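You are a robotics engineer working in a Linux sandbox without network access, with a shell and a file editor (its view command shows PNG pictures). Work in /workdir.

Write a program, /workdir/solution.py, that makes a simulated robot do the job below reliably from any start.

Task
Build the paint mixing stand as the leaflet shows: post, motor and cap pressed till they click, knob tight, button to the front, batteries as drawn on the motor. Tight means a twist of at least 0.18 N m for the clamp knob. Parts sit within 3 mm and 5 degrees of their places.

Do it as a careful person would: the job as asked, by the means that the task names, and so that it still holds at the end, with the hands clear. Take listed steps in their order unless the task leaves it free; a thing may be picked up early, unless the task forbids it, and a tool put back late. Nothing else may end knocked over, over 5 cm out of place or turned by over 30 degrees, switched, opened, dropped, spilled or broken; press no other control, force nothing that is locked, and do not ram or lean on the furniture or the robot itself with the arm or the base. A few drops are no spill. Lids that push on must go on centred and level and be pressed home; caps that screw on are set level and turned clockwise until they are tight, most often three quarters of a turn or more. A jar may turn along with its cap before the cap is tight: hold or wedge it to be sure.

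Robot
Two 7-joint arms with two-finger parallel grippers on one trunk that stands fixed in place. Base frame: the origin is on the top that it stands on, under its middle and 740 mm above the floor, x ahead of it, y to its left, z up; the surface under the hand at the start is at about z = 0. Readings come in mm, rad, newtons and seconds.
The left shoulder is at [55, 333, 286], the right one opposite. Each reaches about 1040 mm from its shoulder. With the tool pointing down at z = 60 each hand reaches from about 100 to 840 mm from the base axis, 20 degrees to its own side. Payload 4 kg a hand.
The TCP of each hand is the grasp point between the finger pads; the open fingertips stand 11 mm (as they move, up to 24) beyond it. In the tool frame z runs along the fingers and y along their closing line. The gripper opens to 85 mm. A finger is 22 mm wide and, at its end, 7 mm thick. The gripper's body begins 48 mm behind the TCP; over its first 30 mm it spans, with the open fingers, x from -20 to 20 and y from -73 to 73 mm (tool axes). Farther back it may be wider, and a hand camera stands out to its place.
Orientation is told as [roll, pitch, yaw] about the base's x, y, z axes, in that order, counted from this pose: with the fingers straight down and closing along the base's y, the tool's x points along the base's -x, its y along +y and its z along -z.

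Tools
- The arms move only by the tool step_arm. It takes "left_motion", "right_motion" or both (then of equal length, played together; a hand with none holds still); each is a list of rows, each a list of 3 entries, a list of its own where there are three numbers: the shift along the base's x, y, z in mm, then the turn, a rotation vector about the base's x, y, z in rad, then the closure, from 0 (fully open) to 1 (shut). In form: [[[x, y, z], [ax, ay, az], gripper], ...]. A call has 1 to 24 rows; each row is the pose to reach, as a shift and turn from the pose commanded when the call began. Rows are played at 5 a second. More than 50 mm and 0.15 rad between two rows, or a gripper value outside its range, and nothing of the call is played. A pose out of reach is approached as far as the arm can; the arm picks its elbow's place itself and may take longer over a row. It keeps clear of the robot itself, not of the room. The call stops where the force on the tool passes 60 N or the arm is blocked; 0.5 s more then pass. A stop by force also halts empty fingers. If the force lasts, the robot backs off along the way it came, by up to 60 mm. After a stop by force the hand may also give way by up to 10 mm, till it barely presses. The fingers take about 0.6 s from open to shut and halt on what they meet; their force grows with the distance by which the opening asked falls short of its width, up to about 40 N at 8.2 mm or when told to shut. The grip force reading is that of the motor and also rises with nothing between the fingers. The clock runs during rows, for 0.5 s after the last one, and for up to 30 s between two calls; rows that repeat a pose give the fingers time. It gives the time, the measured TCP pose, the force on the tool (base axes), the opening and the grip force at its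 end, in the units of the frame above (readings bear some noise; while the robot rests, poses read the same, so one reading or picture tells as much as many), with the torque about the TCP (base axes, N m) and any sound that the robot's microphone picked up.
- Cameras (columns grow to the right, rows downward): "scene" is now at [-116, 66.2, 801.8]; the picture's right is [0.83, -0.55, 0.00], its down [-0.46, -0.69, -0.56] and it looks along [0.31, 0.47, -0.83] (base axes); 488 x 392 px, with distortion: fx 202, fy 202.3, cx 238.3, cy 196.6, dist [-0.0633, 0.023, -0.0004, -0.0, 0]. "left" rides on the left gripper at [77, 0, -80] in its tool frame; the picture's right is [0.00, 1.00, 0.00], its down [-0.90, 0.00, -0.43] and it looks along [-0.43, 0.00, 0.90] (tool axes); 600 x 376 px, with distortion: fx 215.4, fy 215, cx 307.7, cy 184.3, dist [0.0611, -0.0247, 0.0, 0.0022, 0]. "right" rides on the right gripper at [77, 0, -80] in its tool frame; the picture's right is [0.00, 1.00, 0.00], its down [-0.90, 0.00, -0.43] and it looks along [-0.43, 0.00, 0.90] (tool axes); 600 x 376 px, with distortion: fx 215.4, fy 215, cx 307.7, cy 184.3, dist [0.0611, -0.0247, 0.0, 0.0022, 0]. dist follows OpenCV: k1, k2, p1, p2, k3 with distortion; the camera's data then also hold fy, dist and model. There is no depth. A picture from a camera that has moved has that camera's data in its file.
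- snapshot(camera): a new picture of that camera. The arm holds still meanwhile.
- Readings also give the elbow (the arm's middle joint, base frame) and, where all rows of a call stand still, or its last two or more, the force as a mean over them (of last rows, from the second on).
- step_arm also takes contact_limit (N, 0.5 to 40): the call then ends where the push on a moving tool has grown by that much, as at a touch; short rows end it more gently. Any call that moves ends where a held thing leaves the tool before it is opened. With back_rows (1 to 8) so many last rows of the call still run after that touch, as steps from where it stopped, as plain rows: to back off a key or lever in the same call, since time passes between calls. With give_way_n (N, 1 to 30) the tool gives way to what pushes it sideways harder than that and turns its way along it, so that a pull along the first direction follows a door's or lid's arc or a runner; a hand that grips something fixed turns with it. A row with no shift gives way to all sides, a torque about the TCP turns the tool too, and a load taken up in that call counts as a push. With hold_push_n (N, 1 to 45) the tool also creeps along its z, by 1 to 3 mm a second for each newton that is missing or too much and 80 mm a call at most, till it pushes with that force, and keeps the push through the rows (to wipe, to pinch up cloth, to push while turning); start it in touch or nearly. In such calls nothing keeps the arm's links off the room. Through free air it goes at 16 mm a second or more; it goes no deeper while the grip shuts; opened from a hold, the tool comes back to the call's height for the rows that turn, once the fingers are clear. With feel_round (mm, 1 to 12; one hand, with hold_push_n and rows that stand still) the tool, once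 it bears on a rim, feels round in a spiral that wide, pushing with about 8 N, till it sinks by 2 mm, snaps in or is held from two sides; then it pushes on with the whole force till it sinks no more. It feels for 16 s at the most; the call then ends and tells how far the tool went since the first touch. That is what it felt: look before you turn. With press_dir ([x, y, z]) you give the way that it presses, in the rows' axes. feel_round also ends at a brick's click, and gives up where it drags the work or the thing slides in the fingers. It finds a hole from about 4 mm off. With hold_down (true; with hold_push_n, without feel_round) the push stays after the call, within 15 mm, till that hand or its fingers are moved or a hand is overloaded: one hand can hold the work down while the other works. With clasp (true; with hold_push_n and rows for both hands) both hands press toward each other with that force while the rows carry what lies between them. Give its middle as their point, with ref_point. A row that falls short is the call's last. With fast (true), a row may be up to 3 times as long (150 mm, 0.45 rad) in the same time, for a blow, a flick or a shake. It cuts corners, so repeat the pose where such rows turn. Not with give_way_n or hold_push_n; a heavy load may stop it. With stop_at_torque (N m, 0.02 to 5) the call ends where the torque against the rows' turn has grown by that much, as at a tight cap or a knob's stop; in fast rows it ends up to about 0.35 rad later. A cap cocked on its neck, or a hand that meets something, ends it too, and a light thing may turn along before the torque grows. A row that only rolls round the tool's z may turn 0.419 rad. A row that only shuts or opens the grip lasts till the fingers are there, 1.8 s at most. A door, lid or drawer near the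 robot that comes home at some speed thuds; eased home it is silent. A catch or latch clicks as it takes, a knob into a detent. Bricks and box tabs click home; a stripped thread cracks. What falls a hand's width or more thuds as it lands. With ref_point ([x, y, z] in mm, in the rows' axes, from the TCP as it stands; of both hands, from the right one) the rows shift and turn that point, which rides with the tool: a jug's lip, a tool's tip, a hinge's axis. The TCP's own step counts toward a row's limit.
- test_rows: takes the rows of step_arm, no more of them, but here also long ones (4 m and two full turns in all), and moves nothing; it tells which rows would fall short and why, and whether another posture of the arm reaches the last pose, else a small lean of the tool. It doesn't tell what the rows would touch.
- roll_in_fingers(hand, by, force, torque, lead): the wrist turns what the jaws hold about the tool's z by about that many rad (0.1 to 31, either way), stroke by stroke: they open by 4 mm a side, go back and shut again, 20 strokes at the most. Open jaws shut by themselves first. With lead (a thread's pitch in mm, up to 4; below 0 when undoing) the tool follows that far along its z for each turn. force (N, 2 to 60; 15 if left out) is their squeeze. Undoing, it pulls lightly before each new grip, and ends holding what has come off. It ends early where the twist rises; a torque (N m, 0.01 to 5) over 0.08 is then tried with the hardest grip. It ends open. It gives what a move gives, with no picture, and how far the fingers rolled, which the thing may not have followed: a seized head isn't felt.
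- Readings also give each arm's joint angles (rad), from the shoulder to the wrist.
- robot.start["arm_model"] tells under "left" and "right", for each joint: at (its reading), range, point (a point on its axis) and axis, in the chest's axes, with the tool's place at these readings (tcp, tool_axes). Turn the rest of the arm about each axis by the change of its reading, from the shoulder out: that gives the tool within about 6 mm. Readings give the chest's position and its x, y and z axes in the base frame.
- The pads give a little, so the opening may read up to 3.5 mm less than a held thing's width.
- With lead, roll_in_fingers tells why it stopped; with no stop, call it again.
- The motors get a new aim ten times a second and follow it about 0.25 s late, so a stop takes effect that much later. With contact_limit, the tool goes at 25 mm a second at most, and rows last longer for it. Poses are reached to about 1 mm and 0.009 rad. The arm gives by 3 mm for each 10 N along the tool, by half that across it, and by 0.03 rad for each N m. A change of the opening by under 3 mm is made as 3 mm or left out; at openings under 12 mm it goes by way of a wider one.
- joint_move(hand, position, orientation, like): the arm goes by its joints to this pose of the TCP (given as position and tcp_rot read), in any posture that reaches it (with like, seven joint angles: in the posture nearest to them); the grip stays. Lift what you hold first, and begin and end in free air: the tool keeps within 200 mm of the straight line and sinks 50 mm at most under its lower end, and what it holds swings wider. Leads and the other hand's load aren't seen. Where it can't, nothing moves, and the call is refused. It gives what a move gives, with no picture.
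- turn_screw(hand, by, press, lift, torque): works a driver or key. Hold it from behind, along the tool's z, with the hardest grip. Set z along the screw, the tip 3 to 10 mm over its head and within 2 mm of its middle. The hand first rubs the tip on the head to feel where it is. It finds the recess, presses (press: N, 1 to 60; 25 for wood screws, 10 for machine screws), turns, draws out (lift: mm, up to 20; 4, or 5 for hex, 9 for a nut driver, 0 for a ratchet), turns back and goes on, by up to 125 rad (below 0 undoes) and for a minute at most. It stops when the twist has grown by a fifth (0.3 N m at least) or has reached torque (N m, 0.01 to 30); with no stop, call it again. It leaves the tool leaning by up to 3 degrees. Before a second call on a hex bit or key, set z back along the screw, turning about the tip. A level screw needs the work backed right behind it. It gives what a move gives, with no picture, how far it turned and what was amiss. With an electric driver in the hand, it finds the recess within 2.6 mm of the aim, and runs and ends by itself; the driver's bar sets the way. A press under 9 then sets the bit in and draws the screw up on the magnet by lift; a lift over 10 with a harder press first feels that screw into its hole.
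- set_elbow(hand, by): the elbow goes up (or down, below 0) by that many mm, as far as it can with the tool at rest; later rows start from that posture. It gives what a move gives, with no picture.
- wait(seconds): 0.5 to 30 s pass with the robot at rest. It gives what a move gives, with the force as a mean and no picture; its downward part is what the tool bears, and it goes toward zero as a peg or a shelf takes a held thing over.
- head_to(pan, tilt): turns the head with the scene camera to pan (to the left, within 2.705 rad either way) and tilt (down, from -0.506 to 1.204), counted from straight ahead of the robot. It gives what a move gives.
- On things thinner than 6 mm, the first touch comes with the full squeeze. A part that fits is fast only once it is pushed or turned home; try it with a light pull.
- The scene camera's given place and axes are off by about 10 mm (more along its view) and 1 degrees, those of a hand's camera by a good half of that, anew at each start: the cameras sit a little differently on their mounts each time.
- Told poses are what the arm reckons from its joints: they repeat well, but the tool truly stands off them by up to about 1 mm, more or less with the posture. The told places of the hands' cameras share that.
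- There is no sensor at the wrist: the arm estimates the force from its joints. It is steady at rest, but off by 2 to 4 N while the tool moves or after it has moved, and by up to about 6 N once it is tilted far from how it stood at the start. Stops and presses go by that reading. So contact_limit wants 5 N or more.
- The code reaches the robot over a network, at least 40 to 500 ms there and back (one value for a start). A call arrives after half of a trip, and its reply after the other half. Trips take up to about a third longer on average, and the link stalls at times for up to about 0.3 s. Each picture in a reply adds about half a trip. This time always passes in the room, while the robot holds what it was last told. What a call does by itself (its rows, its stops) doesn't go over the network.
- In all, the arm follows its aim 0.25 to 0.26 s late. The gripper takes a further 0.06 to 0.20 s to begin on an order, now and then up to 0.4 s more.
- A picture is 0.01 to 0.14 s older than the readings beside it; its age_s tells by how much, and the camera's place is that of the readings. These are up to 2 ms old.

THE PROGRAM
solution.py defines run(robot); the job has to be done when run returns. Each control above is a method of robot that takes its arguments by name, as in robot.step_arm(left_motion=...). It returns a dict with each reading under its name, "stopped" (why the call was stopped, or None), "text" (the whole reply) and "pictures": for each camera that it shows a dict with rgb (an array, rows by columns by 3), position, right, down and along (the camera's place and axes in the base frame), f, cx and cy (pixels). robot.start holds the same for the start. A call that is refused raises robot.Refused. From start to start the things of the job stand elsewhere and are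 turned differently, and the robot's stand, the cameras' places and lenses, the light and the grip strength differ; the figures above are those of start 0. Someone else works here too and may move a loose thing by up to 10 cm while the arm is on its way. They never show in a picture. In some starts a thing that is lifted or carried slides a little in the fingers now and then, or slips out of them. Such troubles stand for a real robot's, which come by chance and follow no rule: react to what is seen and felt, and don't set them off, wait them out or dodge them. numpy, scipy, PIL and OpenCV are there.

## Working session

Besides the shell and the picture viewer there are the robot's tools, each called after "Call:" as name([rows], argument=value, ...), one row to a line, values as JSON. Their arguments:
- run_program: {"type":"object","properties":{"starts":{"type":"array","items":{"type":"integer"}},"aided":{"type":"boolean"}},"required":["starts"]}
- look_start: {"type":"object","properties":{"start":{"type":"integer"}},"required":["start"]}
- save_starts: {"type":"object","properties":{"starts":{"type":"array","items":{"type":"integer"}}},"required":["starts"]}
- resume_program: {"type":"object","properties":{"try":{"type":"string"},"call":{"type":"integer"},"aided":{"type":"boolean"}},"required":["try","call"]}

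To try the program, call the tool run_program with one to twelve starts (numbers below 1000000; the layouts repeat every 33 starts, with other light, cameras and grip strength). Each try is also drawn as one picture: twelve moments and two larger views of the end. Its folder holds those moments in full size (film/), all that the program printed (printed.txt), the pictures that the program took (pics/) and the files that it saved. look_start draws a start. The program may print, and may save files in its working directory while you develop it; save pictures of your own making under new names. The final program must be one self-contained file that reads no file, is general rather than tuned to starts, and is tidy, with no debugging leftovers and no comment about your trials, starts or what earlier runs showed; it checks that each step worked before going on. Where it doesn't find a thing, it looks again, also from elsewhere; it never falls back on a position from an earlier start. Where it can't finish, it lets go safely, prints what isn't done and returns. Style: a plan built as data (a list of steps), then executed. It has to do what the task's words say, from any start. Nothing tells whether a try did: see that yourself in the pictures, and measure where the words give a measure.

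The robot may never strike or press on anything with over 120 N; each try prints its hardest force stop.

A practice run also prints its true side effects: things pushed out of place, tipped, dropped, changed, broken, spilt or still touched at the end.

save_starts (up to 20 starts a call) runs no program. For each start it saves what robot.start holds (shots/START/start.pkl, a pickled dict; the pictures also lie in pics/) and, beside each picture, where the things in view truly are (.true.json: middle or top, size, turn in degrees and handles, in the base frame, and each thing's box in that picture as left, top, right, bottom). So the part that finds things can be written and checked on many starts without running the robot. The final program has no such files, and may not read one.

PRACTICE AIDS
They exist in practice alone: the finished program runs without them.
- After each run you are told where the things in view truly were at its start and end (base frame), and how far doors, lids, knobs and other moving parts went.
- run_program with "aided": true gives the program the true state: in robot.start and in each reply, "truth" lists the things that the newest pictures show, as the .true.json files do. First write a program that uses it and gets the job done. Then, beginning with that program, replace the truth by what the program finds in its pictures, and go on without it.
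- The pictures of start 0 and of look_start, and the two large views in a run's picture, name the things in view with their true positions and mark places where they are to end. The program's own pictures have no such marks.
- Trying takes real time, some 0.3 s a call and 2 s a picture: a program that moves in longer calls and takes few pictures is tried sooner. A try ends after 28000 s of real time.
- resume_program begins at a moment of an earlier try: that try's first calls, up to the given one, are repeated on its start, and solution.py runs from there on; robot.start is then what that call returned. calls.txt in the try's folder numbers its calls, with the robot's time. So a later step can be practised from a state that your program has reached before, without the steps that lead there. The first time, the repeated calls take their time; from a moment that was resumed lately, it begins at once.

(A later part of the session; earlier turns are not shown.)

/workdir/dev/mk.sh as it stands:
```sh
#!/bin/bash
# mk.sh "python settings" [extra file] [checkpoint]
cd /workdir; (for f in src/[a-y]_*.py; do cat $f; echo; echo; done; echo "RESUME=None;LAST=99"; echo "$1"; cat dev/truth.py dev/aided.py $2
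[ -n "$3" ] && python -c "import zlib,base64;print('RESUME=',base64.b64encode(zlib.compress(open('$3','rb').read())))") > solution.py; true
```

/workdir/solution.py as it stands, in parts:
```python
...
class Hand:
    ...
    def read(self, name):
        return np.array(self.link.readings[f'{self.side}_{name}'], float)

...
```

```bash
cd /workdir && cat src/m_bench.py src/n_fitting.py
```

```text
# ----------------------------------------------------------------------------
# At the bench: getting about, keeping track of things, carrying them
# ----------------------------------------------------------------------------

KIT = [BASE, HOLDER, ARM, MOTOR, BEAKER, POST, CAP, KNOB, WHISK, BATTERY, BATTERY]
SWEEP = {'right': [(515, -150, 180), (515, 70, 180), (300, -130, 90), (150, -50, 180), (230, -130, 0), (230, 110, 0)],
         'left': [(100, 560, 270), (130, 580, 200), (515, 540, 180), (515, 300, 180), (170, 130, 200), (330, 380, 90),
                  (330, 300, 270), (230, 560, 330)]}
SWEEP_HEIGHT, SWEEP_TURNS = 320, (0, 35, -35)
SEARCH_RANGE = 220.0
GRASP_SIGMA, SLIP_SIGMA = (1.2, 0.4, 0.9, 0.4, 2.5, 0.8), (6, 0.6, 6, 0.8, 12, 1.5)
LEAST_SUPPORT = 0.36


class Bench:
    def __init__(self, robot):
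        self.link = Link(robot)
        self.hands = [Hand(self.link, 'left'), Hand(self.link, 'right')]
        self.eyes = Eyes(self.link, self.hands)
        self.world = World([], Clutter.unknown())
        self.astray, self.fallen = [], set()
        self.alarms = collections.Counter()

    # Getting about

    def other(self, hand):
        return self.hands[1 - self.hands.index(hand)]

    def reach(self, hand):
        return Reach(hand, self.other(hand), self.world.without(hand.load and hand.load.thing))

    def park(self, hand):
        goal = hand.chain.forward(parked(hand)[None])[0][0]
        if gap(hand.tool, goal)[0] > 30:
            other = self.other(hand)
            self.go_by(Reach(hand, other, self.world, other.joints), goal, FULL_OPENING)

    def travel(self, hand, goal, opening=None):
        self.park(self.other(hand))
        self.go_by(self.reach(hand), goal, hand.asked if opening is None else opening)

    def go_by(self, reach, goal, opening):
        hand = reach.hand
        load = hand.load and (hand.load.thing.kind, hand.load.grasp)
        widest = max(opening, hand.opening)
        self.straighten(reach, widest, load)
        legs = reach.path(hand.aim, goal, widest, load, hand.joints[6], least=3)
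        if legs is None:
            raise Setback(f'the {hand.side} hand has no clear path')
        pace = 0.5 if load and load[0].level else 1.0
        if opening != hand.asked:
            expect_free(hand.follow(legs[:1], pace))
            hand.asked, legs = opening, legs[1:]
        expect_free(hand.follow(legs, pace))
        self.straighten(reach, widest, load)
        if gap(hand.tool, goal)[0] > 3 or gap(hand.tool, goal)[1] > 1.5:
            expect_free(hand.go(goal, 0.5))
        if gap(hand.tool, goal)[0] > 8:
            raise Setback(f'the {hand.side} hand fell short')

    @staticmethod
    def straighten(reach, opening, load):
        """Brings the arm back into its usual posture where it has drifted from it and there is room to."""
        hand = reach.hand
        q = hand.chain.postures(hand.aim[None])[0][0]
        if abs(hand.joints[2]) < 0.45 or hand.chain.slack(q[None])[0] < 0 or (load and load[0].level):
            return
        way = np.linspace(hand.joints, q, 16)
        if reach.room(hand.chain.forward(way)[0], way, opening, load, 30).min() > 25:
            turned = Rotation.from_matrix(hand.aim[:3, :3] @ TOOL_DOWN).as_euler('xyz')
            with contextlib.suppress(Setback):
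                hand.command('joint_move', position=hand.aim[:3, 3].tolist(), orientation=turned.tolist(), like=q.tolist())

    # Looking

    def look_at(self, hand, point, distance, earlier=(), along=np.zeros(3)):
        """A picture of a point, from a side unlike those of the earlier views and along a wanted way; or None."""
        tools, sights = vantages(point, distance)
        reach = self.reach(hand)
        q, slack = reach.slack(tools)
        merit = np.where((slack > 0.2) & (reach.room(tools, q, FULL_OPENING, enough=25) > 20), 0.0, -np.inf)
        merit += 4 * sights @ along - 0.08 * np.abs(q - hand.joints).max(1)
        for view in earlier:
            merit -= 0.25 / (0.1 + np.linalg.norm(sights - unit(point - view.camera[:3, 3]), axis=1))
            merit -= 0.3 * np.maximum(tools[:, :3, 1] @ view.camera[:3, 0], 0)
        for k in np.argsort(-merit)[:min(3, np.isfinite(merit).sum())]:
            if reach.path(hand.aim, tools[k], FULL_OPENING, None, hand.joints[6]):
                self.travel(hand, tools[k], FULL_OPENING)
                return self.eyes.snap(hand)
        return None

    def looks(self, point, distance, count, hands=None, along=np.zeros(3)):
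        """Takes up to so many pictures of a point, one after the other, with the nearer hand where it can."""
        views = []
        for hand in hands or sorted(self.hands, key=lambda hand: np.linalg.norm(hand.tool[:3, 3] - point)):
            while len(views) < count and (view := self.look_at(hand, point, distance, views, along)):
                views.append(view)
                yield view

    def sweep(self, turned):
        """Pictures of the whole table from high above."""
        views = []
        for hand in self.hands[::-1]:
            for x, y, yaw in SWEEP[hand.side]:
                with contextlib.suppress(Setback):
                    self.travel(hand, tool_pose((x, y, SWEEP_HEIGHT), yaw + turned), FULL_OPENING)
                    views.append(self.eyes.snap(hand))
        return views

    # Keeping track

    @property
    def base(self):
        return next((thing for thing in self.world.things if thing.kind is BASE), None)

    def loads(self):
        return [hand.load.thing for hand in self.hands if hand.load]

    def missing(self):
        present = collections.Counter(thing.kind for thing in self.world.things)
        return list((collections.Counter(KIT) - present).elements())

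    def survey(self):
        """Finds the kit and all that stands round it, and calibrates the cameras on it."""
        things = self.world.things = []
        for turned in SWEEP_TURNS:
            views = self.sweep(turned)
            if len({view.side for view in views}) < len(self.hands):
                continue
            self.eyes.learn_table(views)
            if not self.base:
                find([BASE], views, things, (100, -300), (500, 640))
                if not self.base:
                    continue
                self.base.fitted = True
                self.eyes.calibrate(views, things)
                find([LEAFLET], views, things, self.base.middle[:2] + (0, -400), self.base.middle[:2] + (450, 400))
            find(self.missing(), views, things, GRID_LOW, GRID_HIGH)
            self.eyes.calibrate(views, things)
            self.world.clutter = carve(views, things)
            if not self.missing():
                break
        if not self.base:
            raise Setback('the base is not to be seen')
        for hand in self.hands:
            with contextlib.suppress(Setback):
                views += self.looks(self.base.middle, 270, 3, [hand])
        self.eyes.calibrate(views, things)

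    def lose(self, thing, why):
        """Notes that a thing has to be looked for; what is fitted is looked for by its base."""
        self.alarms[thing.kind] += 1
        self.astray.append(self.base if thing.fitted else thing)
        raise Setback(why)

    def search(self, hints):
        """Looks again for all that is astray: round where it was, then all over the table."""
        while self.astray:
            thing = self.astray[0]
            views = list(self.looks(np.r_[thing.middle[:2], min(thing.middle[2], 60)], 360, 4))
            del self.astray[0]
            self.review(views, thing, hints)
        for turned in SWEEP_TURNS:
            if self.missing():
                views = self.sweep(turned)
                find(self.missing(), views, self.world.things, GRID_LOW, GRID_HIGH, hints, self.fallen)
                self.world.clutter = carve(views, self.world.things)

    def review(self, views, sought, hints):
        """Finds the sought thing in fresh views, and with it any other that they show to have moved."""
        things, centre = self.world.things, sought.middle[:2]
        low, high = centre - SEARCH_RANGE, centre + SEARCH_RANGE
        gone = [thing for thing in things if not thing.fitted and thing.kind in KIT
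                and (thing is sought or bareness(thing, views, things) > 0.3)]
        things[:] = [thing for thing in things if thing not in gone]
        if sought is self.base:
            loose = [thing for thing in things if not thing.fitted]
            found = identify(BASE, [sought.pose] + Census(views, low, high).guesses(BASE, loose, 4), views, loose)
            move = found.pose @ inverse(sought.pose) if found else np.eye(4)
            for thing in things:
                thing.pose = move @ thing.pose if thing.fitted else thing.pose
        find(self.missing(), views, things, low, high, gone + hints, self.fallen)

    def confirm(self, thing, view):
        """Measures a thing anew in a view; it is lost if it is not there."""
        things = self.world.things
        near, support, count = measure(thing, [view], things, on_table(1.5, 2), (5, 3, 2, 2))
        far, rival, _ = measure(thing, [view], things, on_table(8, 10), (20, 13, 8, 5, 3, 2))
        if count > 4:
            if rival > support + 0.12:
                near, support = far, rival
            moved = np.linalg.norm(apply(near, thing.kind.middle) - thing.middle)
            thing.pose = near
            if moved > 8 or support < LEAST_SUPPORT / (1 + self.alarms[thing.kind] / 2):
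                self.lose(thing, f'the {thing.kind.name} is not where it was')

    def confirm_stand(self, views):
        """Measures the base and all that is fitted on it anew; it is lost if it is not there."""
        things = self.world.without(*self.loads()).things
        poses, support = measure_stand(self.base, views, things, on_table(1.5, 1), (8, 5, 3, 2, 2))
        if support < 0.5:
            far, rival = measure_stand(self.base, views, things, on_table(8, 6), (24, 16, 10, 6, 4, 2.5, 2))
            if rival > support + 0.12:
                poses, support = far, rival
        if support < LEAST_SUPPORT / (1 + self.alarms[BASE] / 2):
            self.lose(self.base, 'the stand is not where it was')
        for thing, T in poses.items():
            thing.pose = T

    def watch(self, view):
        """Makes sure that no loose thing has left the place where a view should show it."""
        for thing in self.world.without(*self.loads()).things:
            if thing.kind in KIT and (thing is self.base or not thing.fitted) and self.alarms[thing.kind] < 2:
                if bareness(thing, [view], self.world.things) > 0.55:
                    self.lose(thing, f'the {thing.kind.name} has been moved')

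    def weigh_up(self, hand):
        """Measures how the load lies in the fingers. Returns the picture taken, with the load blocked out."""
        view, load = self.eyes.snap(hand), hand.load
        thing, things = load.thing, self.world.things
        thing.pose = view.tool @ load.grasp
        if not hand.holding:
            raise Setback(f'the {thing.kind.name} has slipped out')
        tries = [(0.0, 0.0, GRASP_SIGMA, (5, 3, 2, 2)), (0.03, 3.0, GRASP_SIGMA, (5, 3, 2, 2)),
                 (0.05, 6.0, GRASP_SIGMA, (5, 3, 2, 2)), (0.12, 0.0, SLIP_SIGMA, (24, 16, 10, 6, 4, 2.5, 2))]
        fits = []
        for doubt, sunk, sigma, reaches in tries:
            grasp, support = measure_held(thing, shift(*-sunk * view.tool[2, :3]) @ load.expected, view, things, sigma, reaches)
            fits.append((support - doubt, grasp))
        support, load.grasp = max(fits, key=lambda fit: fit[0])
        if support > fits[0][0] + 0.04:
            load.expected = load.grasp
        thing.pose = view.tool @ load.grasp
        view.block_out(thing.hulls())
        if support < 0.25 or abs(hand.opening - load.carry.grip.width) > 4:
            raise Setback(f'the {thing.kind.name} is not held as it should be')
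        return view

    # Carrying

    def take(self, carry, thing):
        hand, grip = carry.hand, carry.grip
        thing.pose = carry.pick.tool @ inverse(grip.tool)
        way_in = inverse(carry.pick.tool) @ carry.pick.stand_off
        self.travel(hand, carry.pick.stand_off, carry.pick.opening)
        try:
            for share in (0.4, 0.0):
                view = self.eyes.snap(hand)
                self.watch(view)
                self.confirm(thing, view)
                if hand.go(thing.pose @ grip.tool @ blend(np.eye(4), way_in, share), contact_limit=9):
                    self.lose(thing, f'the hand met something on its way to the {thing.kind.name}')
            hand.open_to(grip.width - thing.kind.squeeze)
            if abs(hand.opening - grip.width) > 4 or not hand.holding:
                self.lose(thing, f'the grip on the {thing.kind.name} reads {hand.opening:.1f} mm')
        except Setback:
            hand.open_to(carry.pick.opening)
            hand.go(carry.pick.stand_off, 0.5)
            raise
        height = height_to_clear(self.world.without(thing), thing.kind, thing.pose)
        hand.load = Load(thing, inverse(grip.tool), inverse(grip.tool), thing.pose, carry)
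        expect_free(hand.go(raised(hand.aim, height), 0.5))
        self.weigh_up(hand)

    def bring_over(self, hand, goal):
        thing = hand.load.thing
        height = height_to_clear(self.world.without(thing), thing.kind, goal)
        self.travel(hand, raised(goal, height) @ inverse(hand.load.grasp))

    def release(self, hand, hold):
        hand.load = None
        hand.open_to(hold.opening)
        expect_free(hand.go(hand.aim @ inverse(hold.tool) @ hold.stand_off, 0.6))

    def put_down(self, hand, goal, hold, checks=True):
        """Stands or lays the load at a goal, feeling for what is to bear it."""
        load = hand.load
        self.bring_over(hand, goal)
        with contextlib.nullcontext() if checks else contextlib.suppress(Setback):
            self.watch(self.weigh_up(hand))
        if hand.go(raised(goal, 6) @ inverse(load.grasp), 0.5, contact_limit=8) is None:
            hand.go(raised(goal, -1.5) @ inverse(load.grasp), 0.04, contact_limit=5)
        if not hand.holding:
            raise Setback(f'the {load.thing.kind.name} has slipped out')
        if (hand.tool @ load.grasp)[2, 3] > goal[2, 3] + 8 and checks:
            hand.go(raised(hand.aim, 25), 0.4)
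            raise Setback(f'something is in the way of the {load.thing.kind.name}')
        load.thing.pose = goal
        self.release(hand, hold)
        self.confirm(load.thing, self.eyes.snap(hand))

    def set_aside(self, hand):
        """Puts the load back where it came from or, if the hand has no room there, on a free spot."""
        load, reach = hand.load, self.reach(hand)
        kind, spun = load.thing.kind, pose(axes=load.origin[:3, :3])
        rest = max(kind.rests, key=lambda rest: rest[2, :3] @ spun[2, :3])
        goals = [load.origin @ spin for spin in kind.spins]
        goals += [shift(*spot) @ turn(Z, yaw) @ rest for spot in reach.world.free_spots(8) for yaw in range(0, 360, 30)]
        tools = np.array(goals) @ inverse(load.grasp)
        merit, approach = np.array([reach.rate(kind, goal, tool[None], np.array([load.carry.grip.width]))
                                    for goal, tool in zip(goals, tools)])[..., 0].T
        merit[:kind.symmetry] += 2
        merit[0] += 1
        best = int(np.argmax(merit))
        hold = hold_at(tools[best], load.carry.grip.width, int(approach[best]))
        self.put_down(hand, goals[best], hold, checks=False)

    def empty_hands(self):
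        """Puts down what a hand still holds, and notes where what it has lost may lie."""
        for hand in self.hands:
            load = hand.load
            if load and hand.holding:
                self.set_aside(hand)
            elif load:
                hand.load, load.thing.pose = None, hand.tool @ load.grasp
                self.world.things.remove(load.thing)
                self.astray.append(load.thing)
                self.fallen.add(load.thing.kind)
                hand.open_to(load.carry.pick.opening)
# ----------------------------------------------------------------------------
# Fitting a held part
# ----------------------------------------------------------------------------

PECKS = [(0, 0), (0, 0)] + sorted(((0.55 * i, 0.55 * j) for i in range(-2, 3) for j in range(-2, 3) if i or j),
                                  key=lambda aside: math.hypot(*aside))
PUSHES = (8, 15, 25, 35, 45)
KNOB_TWIST, KNOB_PITCH = 0.33, 1.0


class Fitting:
    """The load of a hand on its way into the seat of a step."""

    def __init__(self, job, hand, step):
        self.job, self.hand, self.load, self.step = job, hand, hand.load, step
        self.spin = inverse(job.seat_of(step)) @ hand.load.carry.goal
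        self.clicks = job.link.clicks

    @property
    def goal(self):
        return self.job.seat_of(self.step) @ self.spin

    @property
    def proud(self):
        """How far the part stands over its seat."""
        return (self.hand.tool @ self.load.grasp)[2, 3] - self.goal[2, 3]

    @property
    def clicked(self):
        return self.job.link.clicks > self.clicks

    def tool_at(self, height, aside=(0, 0)):
        return raised(self.goal @ shift(*aside), height) @ inverse(self.load.grasp)

    def hold_on(self):
        if not self.hand.holding:
            raise Setback(f'the {self.step.name} has slipped out')

    def check_grasp(self):
        """Makes sure that the part, as it now lies in the fingers, can still be fitted."""
        askew = gap(self.load.grasp, inverse(self.load.carry.grip.tool))[1]
        tools = np.array([self.tool_at(height) for height in (0, self.step.entry, self.step.entry + 35)])
        if askew > self.step.askew or not self.job.reach(self.hand).allows(tools, self.hand.opening, room=-1.5):
            raise Setback(f'the {self.step.name} has shifted in the fingers')

    def aim(self):
        """Measures the seat from both sides of the part and from just over it."""
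        job, hand, views = self.job, self.hand, []
        over = self.tool_at(self.step.entry + 35)
        expect_free(hand.go(over, 0.5))
        for side in (1, -1):
            for aside in (over @ shift(y=side * distance) for distance in (40, 22)):
                if job.reach(hand).allows(line(over, aside), hand.opening, (self.step.kind, self.load.grasp), 8):
                    expect_free(hand.go(aside, 0.5))
                    views.append(job.weigh_up(hand))
                    break
        job.confirm_stand(views or [job.weigh_up(hand)])
        self.check_grasp()
        over, near = (self.tool_at(self.step.entry + height) for height in (35, 7))
        expect_free(hand.follow([line(hand.aim, over), line(over, near)], 0.5))
        job.confirm_stand(views + [job.weigh_up(hand)])
        self.check_grasp()

    def approach(self):
        self.check_grasp()
        self.job.bring_over(self.hand, self.goal)
        self.aim()
        self.clicks = self.job.link.clicks

    def enter(self):
        """Lowers the part till its seat guides it; where it meets a rim, it feels round or pecks for the way in."""
        hand, step = self.hand, self.step
        rim = step.entry
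        for k, aside in enumerate(PECKS):
            expect_free(hand.go(self.tool_at(rim + 3, aside), 0.2))
            if k in (1, 10):
                self.aim()
                expect_free(hand.go(self.tool_at(rim + 3, aside), 0.2))
            for height, pace in ((min(rim, step.guided) - 1, 0.05), (-1.5, 0.07)):
                if hand.go(self.tool_at(height, aside), pace, contact_limit=6):
                    break
            self.hold_on()
            if self.proud > step.guided:
                hand.press(12, 5, feel_round=3) if step.feel else hand.press(7, 5)
                self.hold_on()
            if self.proud <= step.guided or self.clicked:
                return
            rim = min(self.proud, step.entry + 2)
            if step.feel and k > 3:
                break
        raise Setback(f'the {step.name} does not find its way in')

    def press(self):
        """Pushes the part down to its seat, no harder than it takes."""
        for force in (force for force in PUSHES if force <= self.step.push):
            if self.proud > 1.2:
                self.hand.press(force, 8)
                self.hold_on()
        if self.proud > 2.8:
            raise Setback(f'the {self.step.name} stays {self.proud:.1f} mm over its seat')

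    def click(self):
        """Pushes the part harder and harder till it is heard to snap in."""
        for force in PUSHES[1:]:
            if not self.clicked and self.proud > -4:
                self.hand.press(force, 10)
                self.hold_on()
        if not self.clicked:
            raise Setback(f'the {self.step.name} does not click')

    def tighten(self):
        """Screws the part down till its twist is reached."""
        hand = self.hand
        hand.press(5, 8)
        self.hold_on()
        for _ in range(12):
            reply = hand.command('roll_in_fingers', by=8, force=20, torque=KNOB_TWIST, lead=KNOB_PITCH)
            hand.load, hand.asked = None, hand.opening
            if 'torque asked' in (reply['stopped'] or ''):
                return
            spin = turn(Z, math.degrees(rotation_between(self.tool_at(0), hand.tool)[2]))
            hand.go(raised(self.goal @ spin, max(self.proud, 0)) @ self.load.carry.grip.tool, 0.2)
        raise Setback(f'the {self.step.name} does not get tight')

    def back_out(self):
        """Lifts a part that could not be fitted clear of its seat."""
        if self.hand.load and self.hand.holding:
            self.hand.go(raised(self.hand.aim, max(self.step.entry + 25 - self.proud, 0)), 0.2)
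```

```bash
cd /workdir && cat src/y_job.py; cat dev/aided.py dev/x_drop.py dev/sum.sh
```

```text
# ----------------------------------------------------------------------------
# The job
# ----------------------------------------------------------------------------

@dataclass
class Step:
    """A part, its seat on an earlier part, and how it is made fast there.

    It can first meet a rim at entry mm over its seat, and is guided from guided mm down. It meets its seat at its
    pivot, with some play. It may lie askew in the fingers by so many degrees. With feel it may be rubbed on a rim to
    find its way in. With drawn, its parent's label tells which way up it goes."""
    name: str
    kind: Kind
    parent: str
    seat: np.ndarray
    finish: Callable
    entry: float
    guided: float
    pivot: tuple = (0, 0, 0)
    play: tuple = (0.25, 0.25, 0.3, 0.4, 0.4, 0.5)
    askew: float = 15.0
    push: float = 45.0
    feel: bool = False
    drawn: bool = False


PLAN = [
    Step('post', POST, 'base', shift(-60, 0, 18), Fitting.click, entry=30, guided=25, pivot=(0, 0, 15)),
    Step('beaker', BEAKER, 'base', shift(40, 0, 18), Fitting.press, entry=8, guided=4, push=8,
         play=(1, 1, 0.3, 0.2, 0.2, 0.1)),
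    Step('arm', ARM, 'post', shift(50.3, 0, 110), Fitting.press, entry=26, guided=12.5, push=15,
         pivot=(-50.3, 0, 0), play=(0.3, 0.3, 0.5, 1, 3, 1.5)),
    Step('knob', KNOB, 'post', shift(0, 0, 124.3), Fitting.tighten, entry=12, guided=8.5, askew=4),
    Step('whisk', WHISK, 'arm', shift(49.5, 0, -97.5), Fitting.press, entry=118, guided=8, push=15,
         pivot=(0, 0, 118), play=(1, 1, 0.5, 1, 1, 0.1)),
    Step('motor', MOTOR, 'arm', shift(49.5, 0, 14.3), Fitting.click, entry=30, guided=4, feel=True, askew=6,
         play=(0.3, 0.3, 0.4, 0.6, 0.6, 1.5)),
    Step('left battery', BATTERY, 'motor', shift(-8.3, 0, 64.3), Fitting.press, entry=38, guided=28, push=35,
         pivot=(0, 0, 38), drawn=True),
    Step('right battery', BATTERY, 'motor', shift(8.3, 0, 64.3), Fitting.press, entry=38, guided=28, push=35,
         pivot=(0, 0, 38), drawn=True),
    Step('cap', CAP, 'motor', shift(0, 0, 93.5), Fitting.click, entry=21, guided=5.5, feel=True, askew=6),
]
ATTEMPTS = 8
LABEL_DEPTH, LABEL_ENDS = 13.0, (86.5, 73.5)


class Job(Bench):
    def __init__(self, robot):
        super().__init__(robot)
        self.built, self.ways_up = {}, {}
        self.shunned = set()

    def seat_of(self, step):
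        if step.parent in self.built:
            parent = self.built[step.parent].pose
        else:
            parent = self.seat_of(next(earlier for earlier in PLAN if earlier.name == step.parent))
        pivot = shift(*step.pivot)
        return upright(parent @ step.seat @ pivot) @ inverse(pivot) @ self.ways_up.get(step.name, UPRIGHT)

    def remaining(self):
        return [step for step in PLAN if step.name not in self.built]

    def parts(self):
        """The loose thing for each remaining step that has one: of several, the one that is the right way up."""
        parts = {}
        for step in self.remaining():
            loose = [thing for thing in self.world.things
                     if thing.kind is step.kind and not thing.fitted and thing not in parts.values()]
            if loose:
                parts[step.name] = max(loose, key=lambda thing: thing.pose[2, 2] * self.seat_of(step)[2, 2])
        return parts

    def world_at(self, step):
        """The world as it will be when a step's turn comes."""
        earlier, parts = self.remaining()[:[other.name for other in self.remaining()].index(step.name)], self.parts()
        return self.world.without(*(parts.get(other.name) for other in earlier)).plus(
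            *(Thing(other.kind, self.seat_of(other), True) for other in earlier))

    # Reading the label

    def read_label(self, steps):
        """Reads from the label on their parent's front which way up the steps' parts go."""
        parent = self.built[steps[0].parent]
        patch = np.array([(x, 0, z) for x in (-1.5, 0, 1.5) for z in (-1, 0, 1)])
        ends = np.array([[patch + (step.seat[0, 3], -LABEL_DEPTH, z) for z in LABEL_ENDS] for step in steps])
        for view in self.looks(apply(parent.pose, ends).mean((0, 1, 2)), 150, 4, along=parent.pose[:3, 1]):
            self.confirm_stand([view])
            uv, seen = view.project(apply(parent.pose, ends))
            upper, lower = view.sample(tones(view), uv)[..., 1].mean(2).T
            if seen.all() and np.abs(upper - lower).min() > 0.15:
                self.ways_up.update({step.name: UPRIGHT if redder > 0 else END_OVER_END
                                     for step, redder in zip(steps, upper - lower)})
                return
        raise Setback(f'the drawing on the front of the {parent.kind.name} cannot be read')

    # Fetching

    def move_early(self, step):
        """Moves a later step's part to where it can be fetched from when its turn comes. Returns whether it could."""
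        thing = self.parts()[step.name]
        carries = plan_carries(self.hands, self.world, thing, self.seat_of(step), self.world_at(step))
        for carry in carries:
            self.take(carry, thing)
            self.put_down(carry.hand, carry.goal, carry.place)
        return bool(carries)

    def look_ahead(self):
        """Gets those parts out now that the growing stand would hem in."""
        for step in self.remaining()[1:]:
            thing = self.parts().get(step.name)
            if thing and not step.drawn and step.kind not in IN_HOLDER:
                now, then = (ease_of_taking(self.hands, world, thing) for world in (self.world, self.world_at(step)))
                if then < min(now - 0.3, 1.2):
                    self.move_early(step)

    def make_room(self, step, thing):
        """Moves a loose part that keeps the hands from a thing. Returns whether there was one."""
        parts = self.parts()
        for later in self.remaining()[1:]:
            other = parts.get(later.name)
            if other and other.kind is not WHISK and np.linalg.norm(other.middle - thing.middle) < 200:
                if plan_carries(self.hands, self.world.without(other), thing, self.seat_of(step)) and self.move_early(later):
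                    return True
        return False

    def fetch(self, step):
        """Gets the step's part into a hand, held so that it can be fitted. Returns that carry."""
        thing = self.parts().get(step.name)
        if thing is None:
            raise Setback(f'the {step.name} is not to be seen')
        for _ in range(6):
            carries = plan_carries(self.hands, self.world, thing, self.seat_of(step), shunned=self.shunned)
            if carries:
                carry = carries[0]
                if self.alarms[thing.kind]:
                    self.shunned.add((carry.hand, carry.grip))
                self.take(carry, thing)
                self.shunned.clear()
                if len(carries) == 1:
                    return carry
                self.put_down(carry.hand, carry.goal, carry.place)
            elif self.shunned:
                self.shunned.clear()
            elif not self.make_room(step, thing):
                break
        self.lose(thing, f'there is no way to bring the {step.name} to its place')

    # Building

    def fit(self, step, carry):
        hand, thing = carry.hand, carry.hand.load.thing
        fitting = Fitting(self, hand, step)
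        try:
            fitting.approach()
            fitting.enter()
            step.finish(fitting)
        except Setback:
            fitting.back_out()
            raise
        way_up = self.ways_up.get(step.name, UPRIGHT)
        thing.joint = Joint(self.built[step.parent], step.seat @ way_up, apply(inverse(way_up), step.pivot), step.play)
        thing.pose, thing.fitted, self.built[step.name] = self.seat_of(step), True, thing
        self.release(hand, carry.place)
        self.inspect(step, hand)

    def inspect(self, step, hand):
        """Makes sure by eye that a part has stayed in its seat."""
        thing, views = self.built[step.name], []
        for view in itertools.chain([self.eyes.snap(hand)], self.looks(thing.middle, 220, 3)):
            views.append(view)
            if sits(thing, views, self.world.things):
                return
        del self.built[step.name]
        thing.fitted = False
        self.lose(thing, f'the {step.name} is not in its seat')

    def attempt(self, step):
        self.empty_hands()
        if step.name in self.built:
            return
        if self.astray:
            self.search([Thing(step.kind, self.seat_of(step))])
        if step.drawn and step.name not in self.ways_up:
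            self.read_label([other for other in PLAN if other.drawn])
        self.look_ahead()
        self.fit(step, self.fetch(step))

    def perform(self, step):
        """Returns whether the step could be done."""
        for _ in range(ATTEMPTS):
            try:
                self.attempt(step)
                return True
            except Setback as setback:
                print(f'{step.name}: {setback}')
        return False

    def withdraw(self):
        """Puts down what is held and takes both hands out of the way."""
        with contextlib.suppress(Setback):
            self.empty_hands()
        for hand in self.hands:
            with contextlib.suppress(Setback):
                if not hand.load:
                    self.park(hand)

    def build(self):
        try:
            self.survey()
            self.built['base'] = self.base
            for step in PLAN:
                if not self.perform(step):
                    break
        except Setback as setback:
            print(setback)
        self.withdraw()


def run(robot):
    job = Job(robot)
    job.build()
    undone = [step.name for step in job.remaining()]
    print('Not done: ' + ', '.join(undone) if undone else 'The paint mixing stand is built.')
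import pickle, os, traceback, sys, time, zlib, base64
np.set_printoptions(suppress=True,linewidth=200,precision=1)
LOG=open('log.txt','w')
_print=print
def log(*a): _print(*a,file=LOG,flush=True)
def print(*a): _print(*a); log('PRINT',*a)
_call=Link.call
def call(self,control,**a):
    self.n=getattr(self,'n',0)+1
    try: r=_call(self,control,**a)
    except Setback as e: log('REFUSED',e); raise
    side=a.get('hand') or a.get('camera') or ('left' if 'left_motion' in a else 'right')
    opt={k:v for k,v in a.items() if 'motion' not in k and k not in('hand','camera','press_dir','position','orientation','like')}
    rows=a.get(side+'_motion')
    extra=[t[:(24 if 'force on the tool changed' in t else 260)] for t in r['text'].split('\n') if t and not t.startswith(('time','left_','right_','chest','head','truth')) and 'joints allow' not in t]
    if control!='snapshot':
        l=self.readings
        log(f"#{self.n} t{l['time']:.0f} {control[:5]} {side[0]} {len(rows) if rows else ''} {opt or ''}",np.array(l[side+'_position']),np.round(np.degrees(l[side+'_tcp_rot']),1),'F',np.array(l[side+'_ft_force']),'w',l[side+'_width'],l[side+'_finger_force'],*extra)
    return r
Link.call=call
SHOTS=open('shots.bin','wb');NSHOT=[0]
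_snap=Eyes.snap
def snap(s,hand):
    v=_snap(s,hand);r=s.link.readings;d=dict(r['pictures'][hand.side]);d['hand']=hand.side
    d['tag']=f"{s.link.n} {sys._getframe(1).f_code.co_name}"; d['tools']={h.side:h.tool for h in s.hands}; d['widths']={h.side:h.opening for h in s.hands}; d['joints']={h.side:h.joints for h in s.hands}
    d['truth']=v.truth=r.get('truth'); d['load']=hand.load and (hand.load.thing.kind.name,hand.load.grasp,hand.load.expected);d['mounts']=dict(s.mounts);d['tables']=dict(s.tables)
    d['things']=[(t.kind.name,t.pose.copy(),t.fitted) for t in JOB.world.things];v.n=NSHOT[0];NSHOT[0]+=1
    d['rgb']=cv2.imencode('.png',d['rgb'])[1]
    pickle.dump(d,SHOTS);SHOTS.flush(); return v
Eyes.snap=snap
def true_of(view,thing):
    c=[t for t in view.truth or [] if NAMES.get(t['name']) is thing.kind]
    if not c: return ''
    t=min(c,key=lambda t:np.linalg.norm(t['centre']-thing.middle));return f"TRUE {t['centre']} {t['yaw']} {t['tilt']} {t['foot_top_z'][0]}"
REC=[]
def recorded(f,pick):
    def g(*a,**k):
        r=f(*a,**k);REC.append(pick(r));return r
    return g
measure=recorded(measure,lambda r:f'{r[1]:.2f}/{r[2]:.0f}');measure_held=recorded(measure_held,lambda r:f'{r[1]:.2f}');measure_stand=recorded(measure_stand,lambda r:f'{r[1]:.2f}')
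def wrap(cls,name,after):
    f=getattr(cls,name)
    def g(s,*a,**k):
        r=None;n=len(REC)
        try:
            r=f(s,*a,**k);return r
        finally:
            try: after(s,r,[x for x in REC[n:] if x],*a,**k)
            except Exception as e: log('LOGERR',name,repr(e))
    setattr(cls,name,g)
def desc(t): return f"{t.kind.name} {t.middle} y{heading(t.pose):.1f} l{lean(t.pose):.1f}"
wrap(Bench,'confirm',lambda s,r,rec,t,v:log(f'  [{v.n}] SEE',desc(t),*rec,true_of(v,t)))
def _held(s,v,rec,h):
    L=h.load;d=L.grasp@L.carry.grip.tool
    log(f'  [{NSHOT[0]-1}] HELD',desc(L.thing),*rec,'slid',d[:3,3],np.degrees(Rotation.from_matrix(d[:3,:3]).as_rotvec()),true_of(v,L.thing) if v else '')
wrap(Bench,'weigh_up',_held)
def _world(s,*a,**k): log('WORLD',*[desc(t)+' |' for t in s.world.things],'cpu',int(time.process_time()))
wrap(Bench,'survey',lambda s,*a:(_world(s),log('MOUNTS',*[np.r_[T[:3,3],np.degrees(Rotation.from_matrix(T[:3,:3]).as_rotvec())] for T in s.eyes.mounts.values()])));wrap(Bench,'search',_world)
for nm in('enter','hold_on'):
    wrap(Fitting,nm,lambda s,r,rec,nm=nm:log(f'  {nm} {s.step.name} proud {s.proud:.1f} off',(s.hand.tool@s.load.grasp)[:2,3]-s.goal[:2,3]))
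_bare=bareness
def bareness(t,views,things):
    b=_bare(t,views,things)
    if b>0.2: log(f'  [{views[-1].n}] BARE {t.kind.name} {b:.2f}')
    return b
_bg=best_guise
def best_guise(thing,views,*a,**k):
    r=_bg(thing,views,*a,**k)
    if sys._getframe(1).f_code.co_name=='sits':
        pv=thing.joint.pivot;log(f'  [{views[-1].n}] SITS {thing.kind.name} {r[1]:.2f}/{r[2]:.0f}',apply(r[0],pv)-apply(thing.pose,pv),np.degrees(rotation_between(thing.pose,r[0])),true_of(views[-1],thing))
    return r
def _stand(s,r,rec,views):
    out=[]
    for t in s.world.things:
        c=[x for v in views for x in v.truth or [] if NAMES.get(x['name']) is t.kind]
        if t.fitted and t.kind in (BASE,POST,ARM,MOTOR):
            if c: out+=[t.kind.name,np.r_[t.middle[:2]-c[-1]['centre'][:2],(heading(t.pose)-c[-1]['yaw']+45)%90-45],f"l{lean(t.pose):.1f}/{c[-1]['tilt']}"]
            else: out+=[t.kind.name,t.middle[:2],f'y{heading(t.pose):.1f} l{lean(t.pose):.1f}']
    log(f'  [{views[-1].n}] STAND',len(views),*rec,*out)
wrap(Bench,'confirm_stand',_stand)
_plan=plan_carries
def plan_carries(hands,world,thing,target,later=None,shunned=()):
    t0=time.process_time();c=_plan(hands,world,thing,target,later,shunned)
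    log('PLAN',thing.kind.name,'early' if later else '',*[f"{x.hand.side[0]}{180-lean(x.pick.tool):.0f}/{180-lean(x.place.tool):.0f}:{x.merit:.1f}" for x in c],'%.0fs'%(time.process_time()-t0));return c
wrap(Job,'read_label',lambda s,r,rec,st:log('LABEL',{k:int(v[2,2]) for k,v in s.ways_up.items()}))
KINDS={k.name:k for k in [*NAMES.values(),LEAFLET]}
_perform=Job.perform
def perform(job,step):
    if step.name in job.built: return True
    if PLAN.index(step)>=LAST if False else [s.name for s in PLAN].index(step.name)>=LAST: return False
    st=dict(n=job.link.n,things=[(t.kind.name,t.pose,t.fitted) for t in job.world.things],built={k:job.world.things.index(t) for k,t in job.built.items()},clutter=(job.world.clutter.heights,job.world.clutter.bare),asked=[h.asked for h in job.hands],model=job.link.readings['arm_model'],mounts=job.eyes.mounts,tables=job.eyes.tables,ways=job.ways_up)
    pickle.dump(st,open(f"ck_{step.name.replace(' ','_')}.pkl",'wb')); log('CHECKPOINT',step.name,job.link.n,'cpu',int(time.process_time()))
    return _perform(job,step)
Job.perform=perform
_init=Job.__init__
def init(job,robot):
    global JOB
    JOB=job
    if RESUME:
        st=pickle.loads(zlib.decompress(base64.b64decode(RESUME))); robot.start['arm_model']=st['model']
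    _init(job,robot)
    if RESUME:
        job.link.n=st['n']; job.world=World([Thing(KINDS[k],T,f) for k,T,f in st['things']],Clutter(*st['clutter']))
        job.built={k:job.world.things[i] for k,i in st['built'].items()}
        for sp in PLAN:
            if sp.name in job.built:
                w=st['ways'].get(sp.name,UPRIGHT);job.built[sp.name].joint=Joint(job.built[sp.parent],sp.seat@w,apply(inverse(w),sp.pivot),sp.play)
        for h,a in zip(job.hands,st['asked']): h.asked=a
        job.eyes.mounts,job.eyes.tables,job.eyes.margin,job.ways_up=st['mounts'],st['tables'],1.5,st['ways'];job.survey=lambda:None
Job.__init__=init
_run=run
def run(robot):
    try: _run(robot)
    except Exception: traceback.print_exc(file=sys.stdout)
    log('END cpu',int(time.process_time()),'rss',__import__('resource').getrusage(0).ru_maxrss//1024)
import random
_play=Hand.play
def play(s,poses,**o):
    L=s.load
    if L and not o and DROPS.get(L.thing.kind.name,0)>0 and len(poses)>=5 and s.holding and poses[0] is not poses[1]:
        DROPS[L.thing.kind.name]-=1;k=min(RNG.randint(*DROP_ROWS),len(poses));asked=s.asked
        rows=[[(T[:3,3]-s.aim[:3,3]).tolist(),rotation_between(s.aim,T).tolist(),1-(asked if i<k-2 else L.carry.grip.width+8)/85] for i,T in enumerate(poses[:k])]
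        s.link.call('step_arm',**{f'{s.side}_motion':rows});s.aim=s.tool;s.stay();log('PRINT INJECTED',L.thing.kind.name,s.tool[:3,3])
        return 'dropped'
    return _play(s,poses,**o)
Hand.play=play
_init2=Job.__init__
def init2(job,robot):
    global RNG
    RNG=random.Random(int(robot.start['left_position'][0]*10+robot.start['left_position'][1]*10)+SEED);_init2(job,robot)
Job.__init__=init2
_review=Bench.review
def review(s,views,sought,hints):
    _review(s,views,sought,hints)
    c={(tuple(t['centre']),t['yaw'],t['tilt']) for v in views for t in v.truth or [] if NAMES.get(t['name']) is sought.kind}
    log(f'PRINT FOUND [{views[0].n}..]',*[desc(t) for t in s.world.things if t.kind is sought.kind and not t.fitted],'TRUE',*c)
Bench.review=review
#!/bin/bash
# sum.sh NNN : short summary of a run
for d in $(ls -d /workdir/runs/$1_start* | sort -V); do echo "== $(basename $d) $(grep -h '^#' $d/log.txt | tail -1 | cut -d' ' -f1,2) $(tail -1 $d/log.txt | cut -c1-40)"; grep -h "^PRINT\|REFUSED\|LOGERR" $d/log.txt | cut -c7-130 | uniq -c | sed 's/^ *//' | head -${2:-12}; grep -A30 Traceback $d/printed.txt | tail -4; done
```

```bash
cd /workdir && dev/mk.sh "" && python -c "import ast;ast.parse(open('solution.py').read())" && nproc && free -g && df -h . | tail -1 && du -sh runs
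```

```text
2
               total        used        free      shared  buff/cache   available
Mem:               3           0           3           0           0           3
Swap:              0           0           0
/dev/vda        252G  3.1G   79G   4% /
1.5G	runs
```

Call:
run_program(starts=[4,9,12,15,2,3], aided=true)

```text
start 4: the program ran to its end; ended at 972 s after 437 calls; force stops 0; side effects: none; picture: runs/020_start4/film.png
truly, at the start (base frame, mm): green mixing beaker middle [92.0, 137.0, 39.0], turned 30.0 degrees; mixer arm middle [188.0, 209.0, 10.0], turned -88.0 degrees; long whisk middle [323.0, -40.0, 101.0], turned -103.0 degrees; red-tipped battery middle [146.0, 366.0, 25.0], turned 104.0 degrees; red-tipped battery middle [335.0, 11.0, 31.0], turned -103.0 degrees; square post middle [396.0, 365.0, 14.0], turned -94.0 degrees; clamp knob middle [203.0, 321.0, 10.0], turned -109.0 degrees; mixer motor middle [204.0, 398.0, 51.0], turned -127.0 degrees; battery cap middle [247.0, -76.0, 12.0], turned -77.0 degrees; whisk holder middle [334.0, 6.0, 74.0], turned -103.0 degrees; orange spinner arm middle [335.0, -140.0, 13.0], turned 0.0 degrees; mixer leaflet middle [575.0, 192.0, 133.0], turned -92.0 degrees; blue spinner arm middle [335.0, -205.0, 13.0], turned 0.0 degrees; mixer stand base middle [295.0, 225.0, 24.0], turned -90.0 degrees; canvas peg middle [185.0, -140.0, 15.0], turned -90.0 degrees; canvas peg middle [185.0, -195.0, 15.0], turned -90.0 degrees
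truly, at the end (base frame, mm): green mixing beaker middle [296.0, 186.0, 57.0], turned 8.0 degrees; mixer arm middle [295.0, 235.0, 138.0], turned -91.0 degrees; square post middle [295.0, 285.0, 86.0], turned -90.0 degrees; clamp knob middle [295.0, 285.0, 152.0], turned -127.0 degrees; mixer motor middle [293.0, 185.0, 194.0], turned -90.0 degrees; battery cap middle [294.0, 185.0, 249.0], turned -91.0 degrees; square canvas middle [345.0, -565.0, 43.0], turned -90.0 degrees; canvas rest middle [345.0, -565.0, 18.0], turned -90.0 degrees; slotted hub middle [200.0, -425.0, 15.0], turned -90.0 degrees
motor: the motor is not held as it should be
The paint mixing stand is built.

start 9: the program ran to its end; ended at 1017 s after 367 calls; force stops 0; side effects: none; picture: runs/020_start9/film.png
truly, at the start (base frame, mm): green mixing beaker middle [398.0, 14.0, 39.0], turned 6.0 degrees; mixer arm middle [56.0, 198.0, 10.0], turned -76.0 degrees; long whisk middle [336.0, -158.0, 101.0], turned -111.0 degrees; red-tipped battery middle [188.0, -2.0, 25.0], turned -127.0 degrees; red-tipped battery middle [354.0, -109.0, 31.0], turned -111.0 degrees; square post middle [406.0, 255.0, 14.0], turned -105.0 degrees; clamp knob middle [157.0, 311.0, 10.0], turned -129.0 degrees; mixer motor middle [246.0, 276.0, 19.0], turned 146.0 degrees; battery cap middle [207.0, -144.0, 12.0], turned -68.0 degrees; mixer leaflet middle [569.0, 120.0, 133.0], turned -90.0 degrees; mixer stand base middle [295.0, 124.0, 24.0], turned -90.0 degrees; spinner leaflet middle [569.0, -440.0, 133.0], turned -90.0 degrees; whisk holder middle [353.0, -114.0, 74.0], turned -111.0 degrees; orange spinner arm middle [335.0, -240.0, 13.0], turned 0.0 degrees; blue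 spinner arm middle [335.0, -305.0, 13.0], turned 0.0 degrees; spinner base middle [310.0, -440.0, 40.0], turned -90.0 degrees
truly, at the end (base frame, mm): green mixing beaker middle [295.0, 85.0, 57.0], turned 26.0 degrees; mixer arm middle [295.0, 134.0, 138.0], turned -90.0 degrees; long whisk middle [295.0, 86.0, 101.0], turned 131.0 degrees; square post middle [295.0, 185.0, 86.0], turned -90.0 degrees; clamp knob middle [295.0, 185.0, 152.0], turned -20.0 degrees; mixer motor middle [294.0, 85.0, 194.0], turned -91.0 degrees; battery cap middle [295.0, 85.0, 249.0], turned -90.0 degrees; square canvas middle [345.0, -665.0, 43.0], turned -90.0 degrees; canvas rest middle [345.0, -665.0, 18.0], turned -90.0 degrees; slotted hub middle [200.0, -525.0, 15.0], turned -90.0 degrees; spinner base middle [310.0, -440.0, 40.0], turned -90.0 degrees; spinner leaflet middle [569.0, -440.0, 133.0], turned -90.0 degrees; thumb nut middle [185.0, -440.0, 7.0], turned -90.0 degrees
right battery: a move was stopped: stopped in row 3 (right hand): the held thing left the tool; the commanded pose is now the measured one
The paint mixing stand is built.

start 12: the program ran to its end; ended at 983 s after 393 calls; force stops 0; side effects: none; picture: runs/020_start12/film.png
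truly, at the start (base frame, mm): green mixing beaker middle [369.0, -16.0, 39.0], turned 163.0 degrees; mixer arm middle [21.0, 184.0, 10.0], turned -139.0 degrees; long whisk middle [285.0, -67.0, 101.0], turned -90.0 degrees; red-tipped battery middle [285.0, -15.0, 31.0], turned -90.0 degrees; square post middle [339.0, 381.0, 14.0], turned 20.0 degrees; clamp knob middle [144.0, 352.0, 10.0], turned -113.0 degrees; mixer motor middle [134.0, 235.0, 51.0], turned -61.0 degrees; battery cap middle [178.0, -86.0, 12.0], turned -179.0 degrees; mixer leaflet middle [532.0, 145.0, 133.0], turned -90.0 degrees; whisk holder middle [285.0, -20.0, 74.0], turned -90.0 degrees; orange spinner arm middle [285.0, -190.0, 13.0], turned 0.0 degrees; spinner leaflet middle [519.0, -390.0, 133.0], turned -90.0 degrees; blue spinner arm middle [285.0, -255.0, 13.0], turned 0.0 degrees; mixer stand base middle [245.0, 174.0, 24.0], turned -90.0 degrees; canvas peg middle [135.0, -190.0, 15.0], turned -90.0 degrees; spinner base middle [260.0, -390.0, 40.0], turned -90.0 degrees
truly, at the end (base frame, mm): green mixing beaker middle [283.0, 167.0, 57.0], turned 65.0 degrees; mixer arm middle [272.0, 214.0, 136.0], turned -77.0 degrees; long whisk middle [285.0, -67.0, 101.0], turned -90.0 degrees; red-tipped battery middle [76.0, -8.0, 25.0], turned 120.0 degrees; red-tipped battery middle [285.0, -15.0, 31.0], turned -90.0 degrees; square post middle [260.0, 263.0, 86.0], turned -77.0 degrees; clamp knob middle [260.0, 263.0, 157.0], turned 143.0 degrees; mixer motor middle [366.0, 176.0, 51.0], turned 150.0 degrees; battery cap middle [178.0, -86.0, 12.0], turned -179.0 degrees; square canvas middle [295.0, -615.0, 43.0], turned -90.0 degrees; canvas rest middle [295.0, -615.0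, 18.0], turned -90.0 degrees; spinner leaflet middle [519.0, -390.0, 133.0], turned -90.0 degrees; slotted hub middle [150.0, -475.0, 15.0], turned -90.0 degrees; spinner base middle [260.0, -390.0, 40.0], turned -90.0 degrees
knob: the knob does not get tight
knob: the knob is not where it was
knob: the knob is not to be seen
knob: the knob is not to be seen
knob: the knob is not to be seen
knob: the knob is not to be seen
knob: the knob is not to be seen
knob: the knob is not to be seen
Not done: knob, whisk, motor, left battery, right battery, cap

start 15: the program ran to its end; ended at 1063 s after 475 calls; force stops 0; side effects: none; picture: runs/020_start15/film.png
truly, at the start (base frame, mm): green mixing beaker middle [143.0, -2.0, 39.0], turned 120.0 degrees; mixer arm middle [182.0, 172.0, 10.0], turned -82.0 degrees; long whisk middle [354.0, -64.0, 101.0], turned -85.0 degrees; red-tipped battery middle [349.0, -13.0, 31.0], turned -85.0 degrees; square post middle [381.0, 441.0, 14.0], turned 165.0 degrees; clamp knob middle [201.0, 313.0, 10.0], turned -85.0 degrees; mixer motor middle [296.0, 385.0, 19.0], turned -126.0 degrees; battery cap middle [230.0, 33.0, 12.0], turned -79.0 degrees; whisk holder middle [349.0, -18.0, 74.0], turned -85.0 degrees; mixer leaflet middle [541.0, 145.0, 133.0], turned -101.0 degrees; orange spinner arm middle [335.0, -140.0, 13.0], turned 0.0 degrees; blue spinner arm middle [335.0, -205.0, 13.0], turned 0.0 degrees; spinner leaflet middle [569.0, -340.0, 133.0], turned -90.0 degrees; canvas peg middle [185.0, -140.0, 15.0], turned -90.0 degrees; canvas peg middle [185.0, -195.0, 15.0], turned -90.0 degrees; spinner base middle [310.0, -340.0, 40.0], turned -90.0 degrees
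truly, at the end (base frame, mm): green mixing beaker middle [295.0, 186.0, 57.0], turned -95.0 degrees; mixer arm middle [295.0, 235.0, 138.0], turned -90.0 degrees; square post middle [295.0, 285.0, 86.0], turned -90.0 degrees; clamp knob middle [295.0, 285.0, 152.0], turned 14.0 degrees; mixer motor middle [294.0, 185.0, 194.0], turned -90.0 degrees; battery cap middle [295.0, 185.0, 249.0], turned -90.0 degrees; square canvas middle [345.0, -565.0, 43.0], turned -90.0 degrees; canvas rest middle [345.0, -565.0, 18.0], turned -90.0 degrees; slotted hub middle [200.0, -425.0, 15.0], turned -90.0 degrees
The paint mixing stand is built.

start 2: the program ran to its end; ended at 1008 s after 333 calls; force stops 0; side effects: none; picture: runs/020_start2/film.png
truly, at the start (base frame, mm): green mixing beaker middle [188.0, -34.0, 39.0], turned -20.0 degrees; mixer arm middle [160.0, 193.0, 10.0], turned 100.0 degrees; long whisk middle [302.0, -115.0, 101.0], turned -91.0 degrees; red-tipped battery middle [366.0, -55.0, 25.0], turned 158.0 degrees; red-tipped battery middle [303.0, -63.0, 31.0], turned -91.0 degrees; square post middle [400.0, 345.0, 68.0], turned -122.0 degrees; clamp knob middle [280.0, 340.0, 10.0], turned -74.0 degrees; mixer motor middle [273.0, 275.0, 19.0], turned 95.0 degrees; battery cap middle [186.0, -151.0, 12.0], turned -70.0 degrees; mixer leaflet middle [544.0, 58.0, 133.0], turned -80.0 degrees; whisk holder middle [303.0, -68.0, 74.0], turned -91.0 degrees; orange spinner arm middle [335.0, -240.0, 13.0], turned 0.0 degrees; mixer stand base middle [295.0, 124.0, 24.0], turned -90.0 degrees; blue spinner arm middle [335.0, -305.0, 13.0], turned 0.0 degrees; spinner leaflet middle [569.0, -440.0, 133.0], turned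 -90.0 degrees; canvas peg middle [185.0, -240.0, 15.0], turned -90.0 degrees
truly, at the end (base frame, mm): green mixing beaker middle [295.0, 85.0, 57.0], turned 6.0 degrees; mixer arm middle [295.0, 135.0, 138.0], turned -90.0 degrees; long whisk middle [295.0, 85.0, 101.0], turned -140.0 degrees; square post middle [295.0, 185.0, 86.0], turned -180.0 degrees; clamp knob middle [295.0, 185.0, 152.0], turned -68.0 degrees; mixer motor middle [293.0, 85.0, 194.0], turned -91.0 degrees; battery cap middle [294.0, 85.0, 249.0], turned -91.0 degrees; square canvas middle [345.0, -665.0, 43.0], turned -90.0 degrees; canvas rest middle [345.0, -665.0, 18.0], turned -90.0 degrees; slotted hub middle [200.0, -525.0, 15.0], turned -90.0 degrees; spinner base middle [310.0, -440.0, 40.0], turned -90.0 degrees; spinner leaflet middle [569.0, -440.0, 133.0], turned -90.0 degrees; thumb nut middle [185.0, -440.0, 7.0], turned -90.0 degrees
The paint mixing stand is built.

start 3: the program ran to its end; ended at 1094 s after 402 calls; force stops 0; side effects: none; picture: runs/020_start3/film.png
truly, at the start (base frame, mm): green mixing beaker middle [245.0, -24.0, 39.0], turned -10.0 degrees; mixer arm middle [136.0, 48.0, 10.0], turned 73.0 degrees; long whisk middle [347.0, -132.0, 101.0], turned -89.0 degrees; red-tipped battery middle [153.0, 284.0, 25.0], turned -4.0 degrees; red-tipped battery middle [346.0, -80.0, 31.0], turned -89.0 degrees; square post middle [452.0, 366.0, 68.0], turned -90.0 degrees; clamp knob middle [205.0, 339.0, 10.0], turned -105.0 degrees; mixer motor middle [299.0, 283.0, 19.0], turned -148.0 degrees; battery cap middle [159.0, -132.0, 12.0], turned -20.0 degrees; mixer leaflet middle [531.0, 90.0, 133.0], turned -79.0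 degrees; whisk holder middle [346.0, -85.0, 74.0], turned -89.0 degrees; orange spinner arm middle [335.0, -240.0, 13.0], turned 0.0 degrees; mixer stand base middle [295.0, 124.0, 24.0], turned -90.0 degrees; blue spinner arm middle [335.0, -305.0, 13.0], turned 0.0 degrees; spinner leaflet middle [569.0, -440.0, 133.0], turned -90.0 degrees; canvas peg middle [185.0, -240.0, 15.0], turned -90.0 degrees
truly, at the end (base frame, mm): green mixing beaker middle [296.0, 84.0, 57.0], turned 4.0 degrees; mixer arm middle [295.0, 135.0, 138.0], turned -90.0 degrees; long whisk middle [295.0, 85.0, 101.0], turned -93.0 degrees; square post middle [295.0, 185.0, 86.0], turned -90.0 degrees; clamp knob middle [295.0, 185.0, 152.0], turned -144.0 degrees; mixer motor middle [294.0, 85.0, 194.0], turned -91.0 degrees; battery cap middle [295.0, 85.0, 249.0], turned -90.0 degrees; square canvas middle [345.0, -665.0, 43.0], turned -90.0 degrees; canvas rest middle [345.0, -665.0, 18.0], turned -90.0 degrees; slotted hub middle [200.0, -525.0, 15.0], turned -90.0 degrees; spinner base middle [310.0, -440.0, 40.0], turned -90.0 degrees; spinner leaflet middle [569.0, -440.0, 133.0], turned -90.0 degrees; thumb nut middle [185.0, -440.0, 7.0], turned -90.0 degrees
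arm: the arm stays 4.5 mm over its seat
knob: the knob has shifted in the fingers
The paint mixing stand is built.
```

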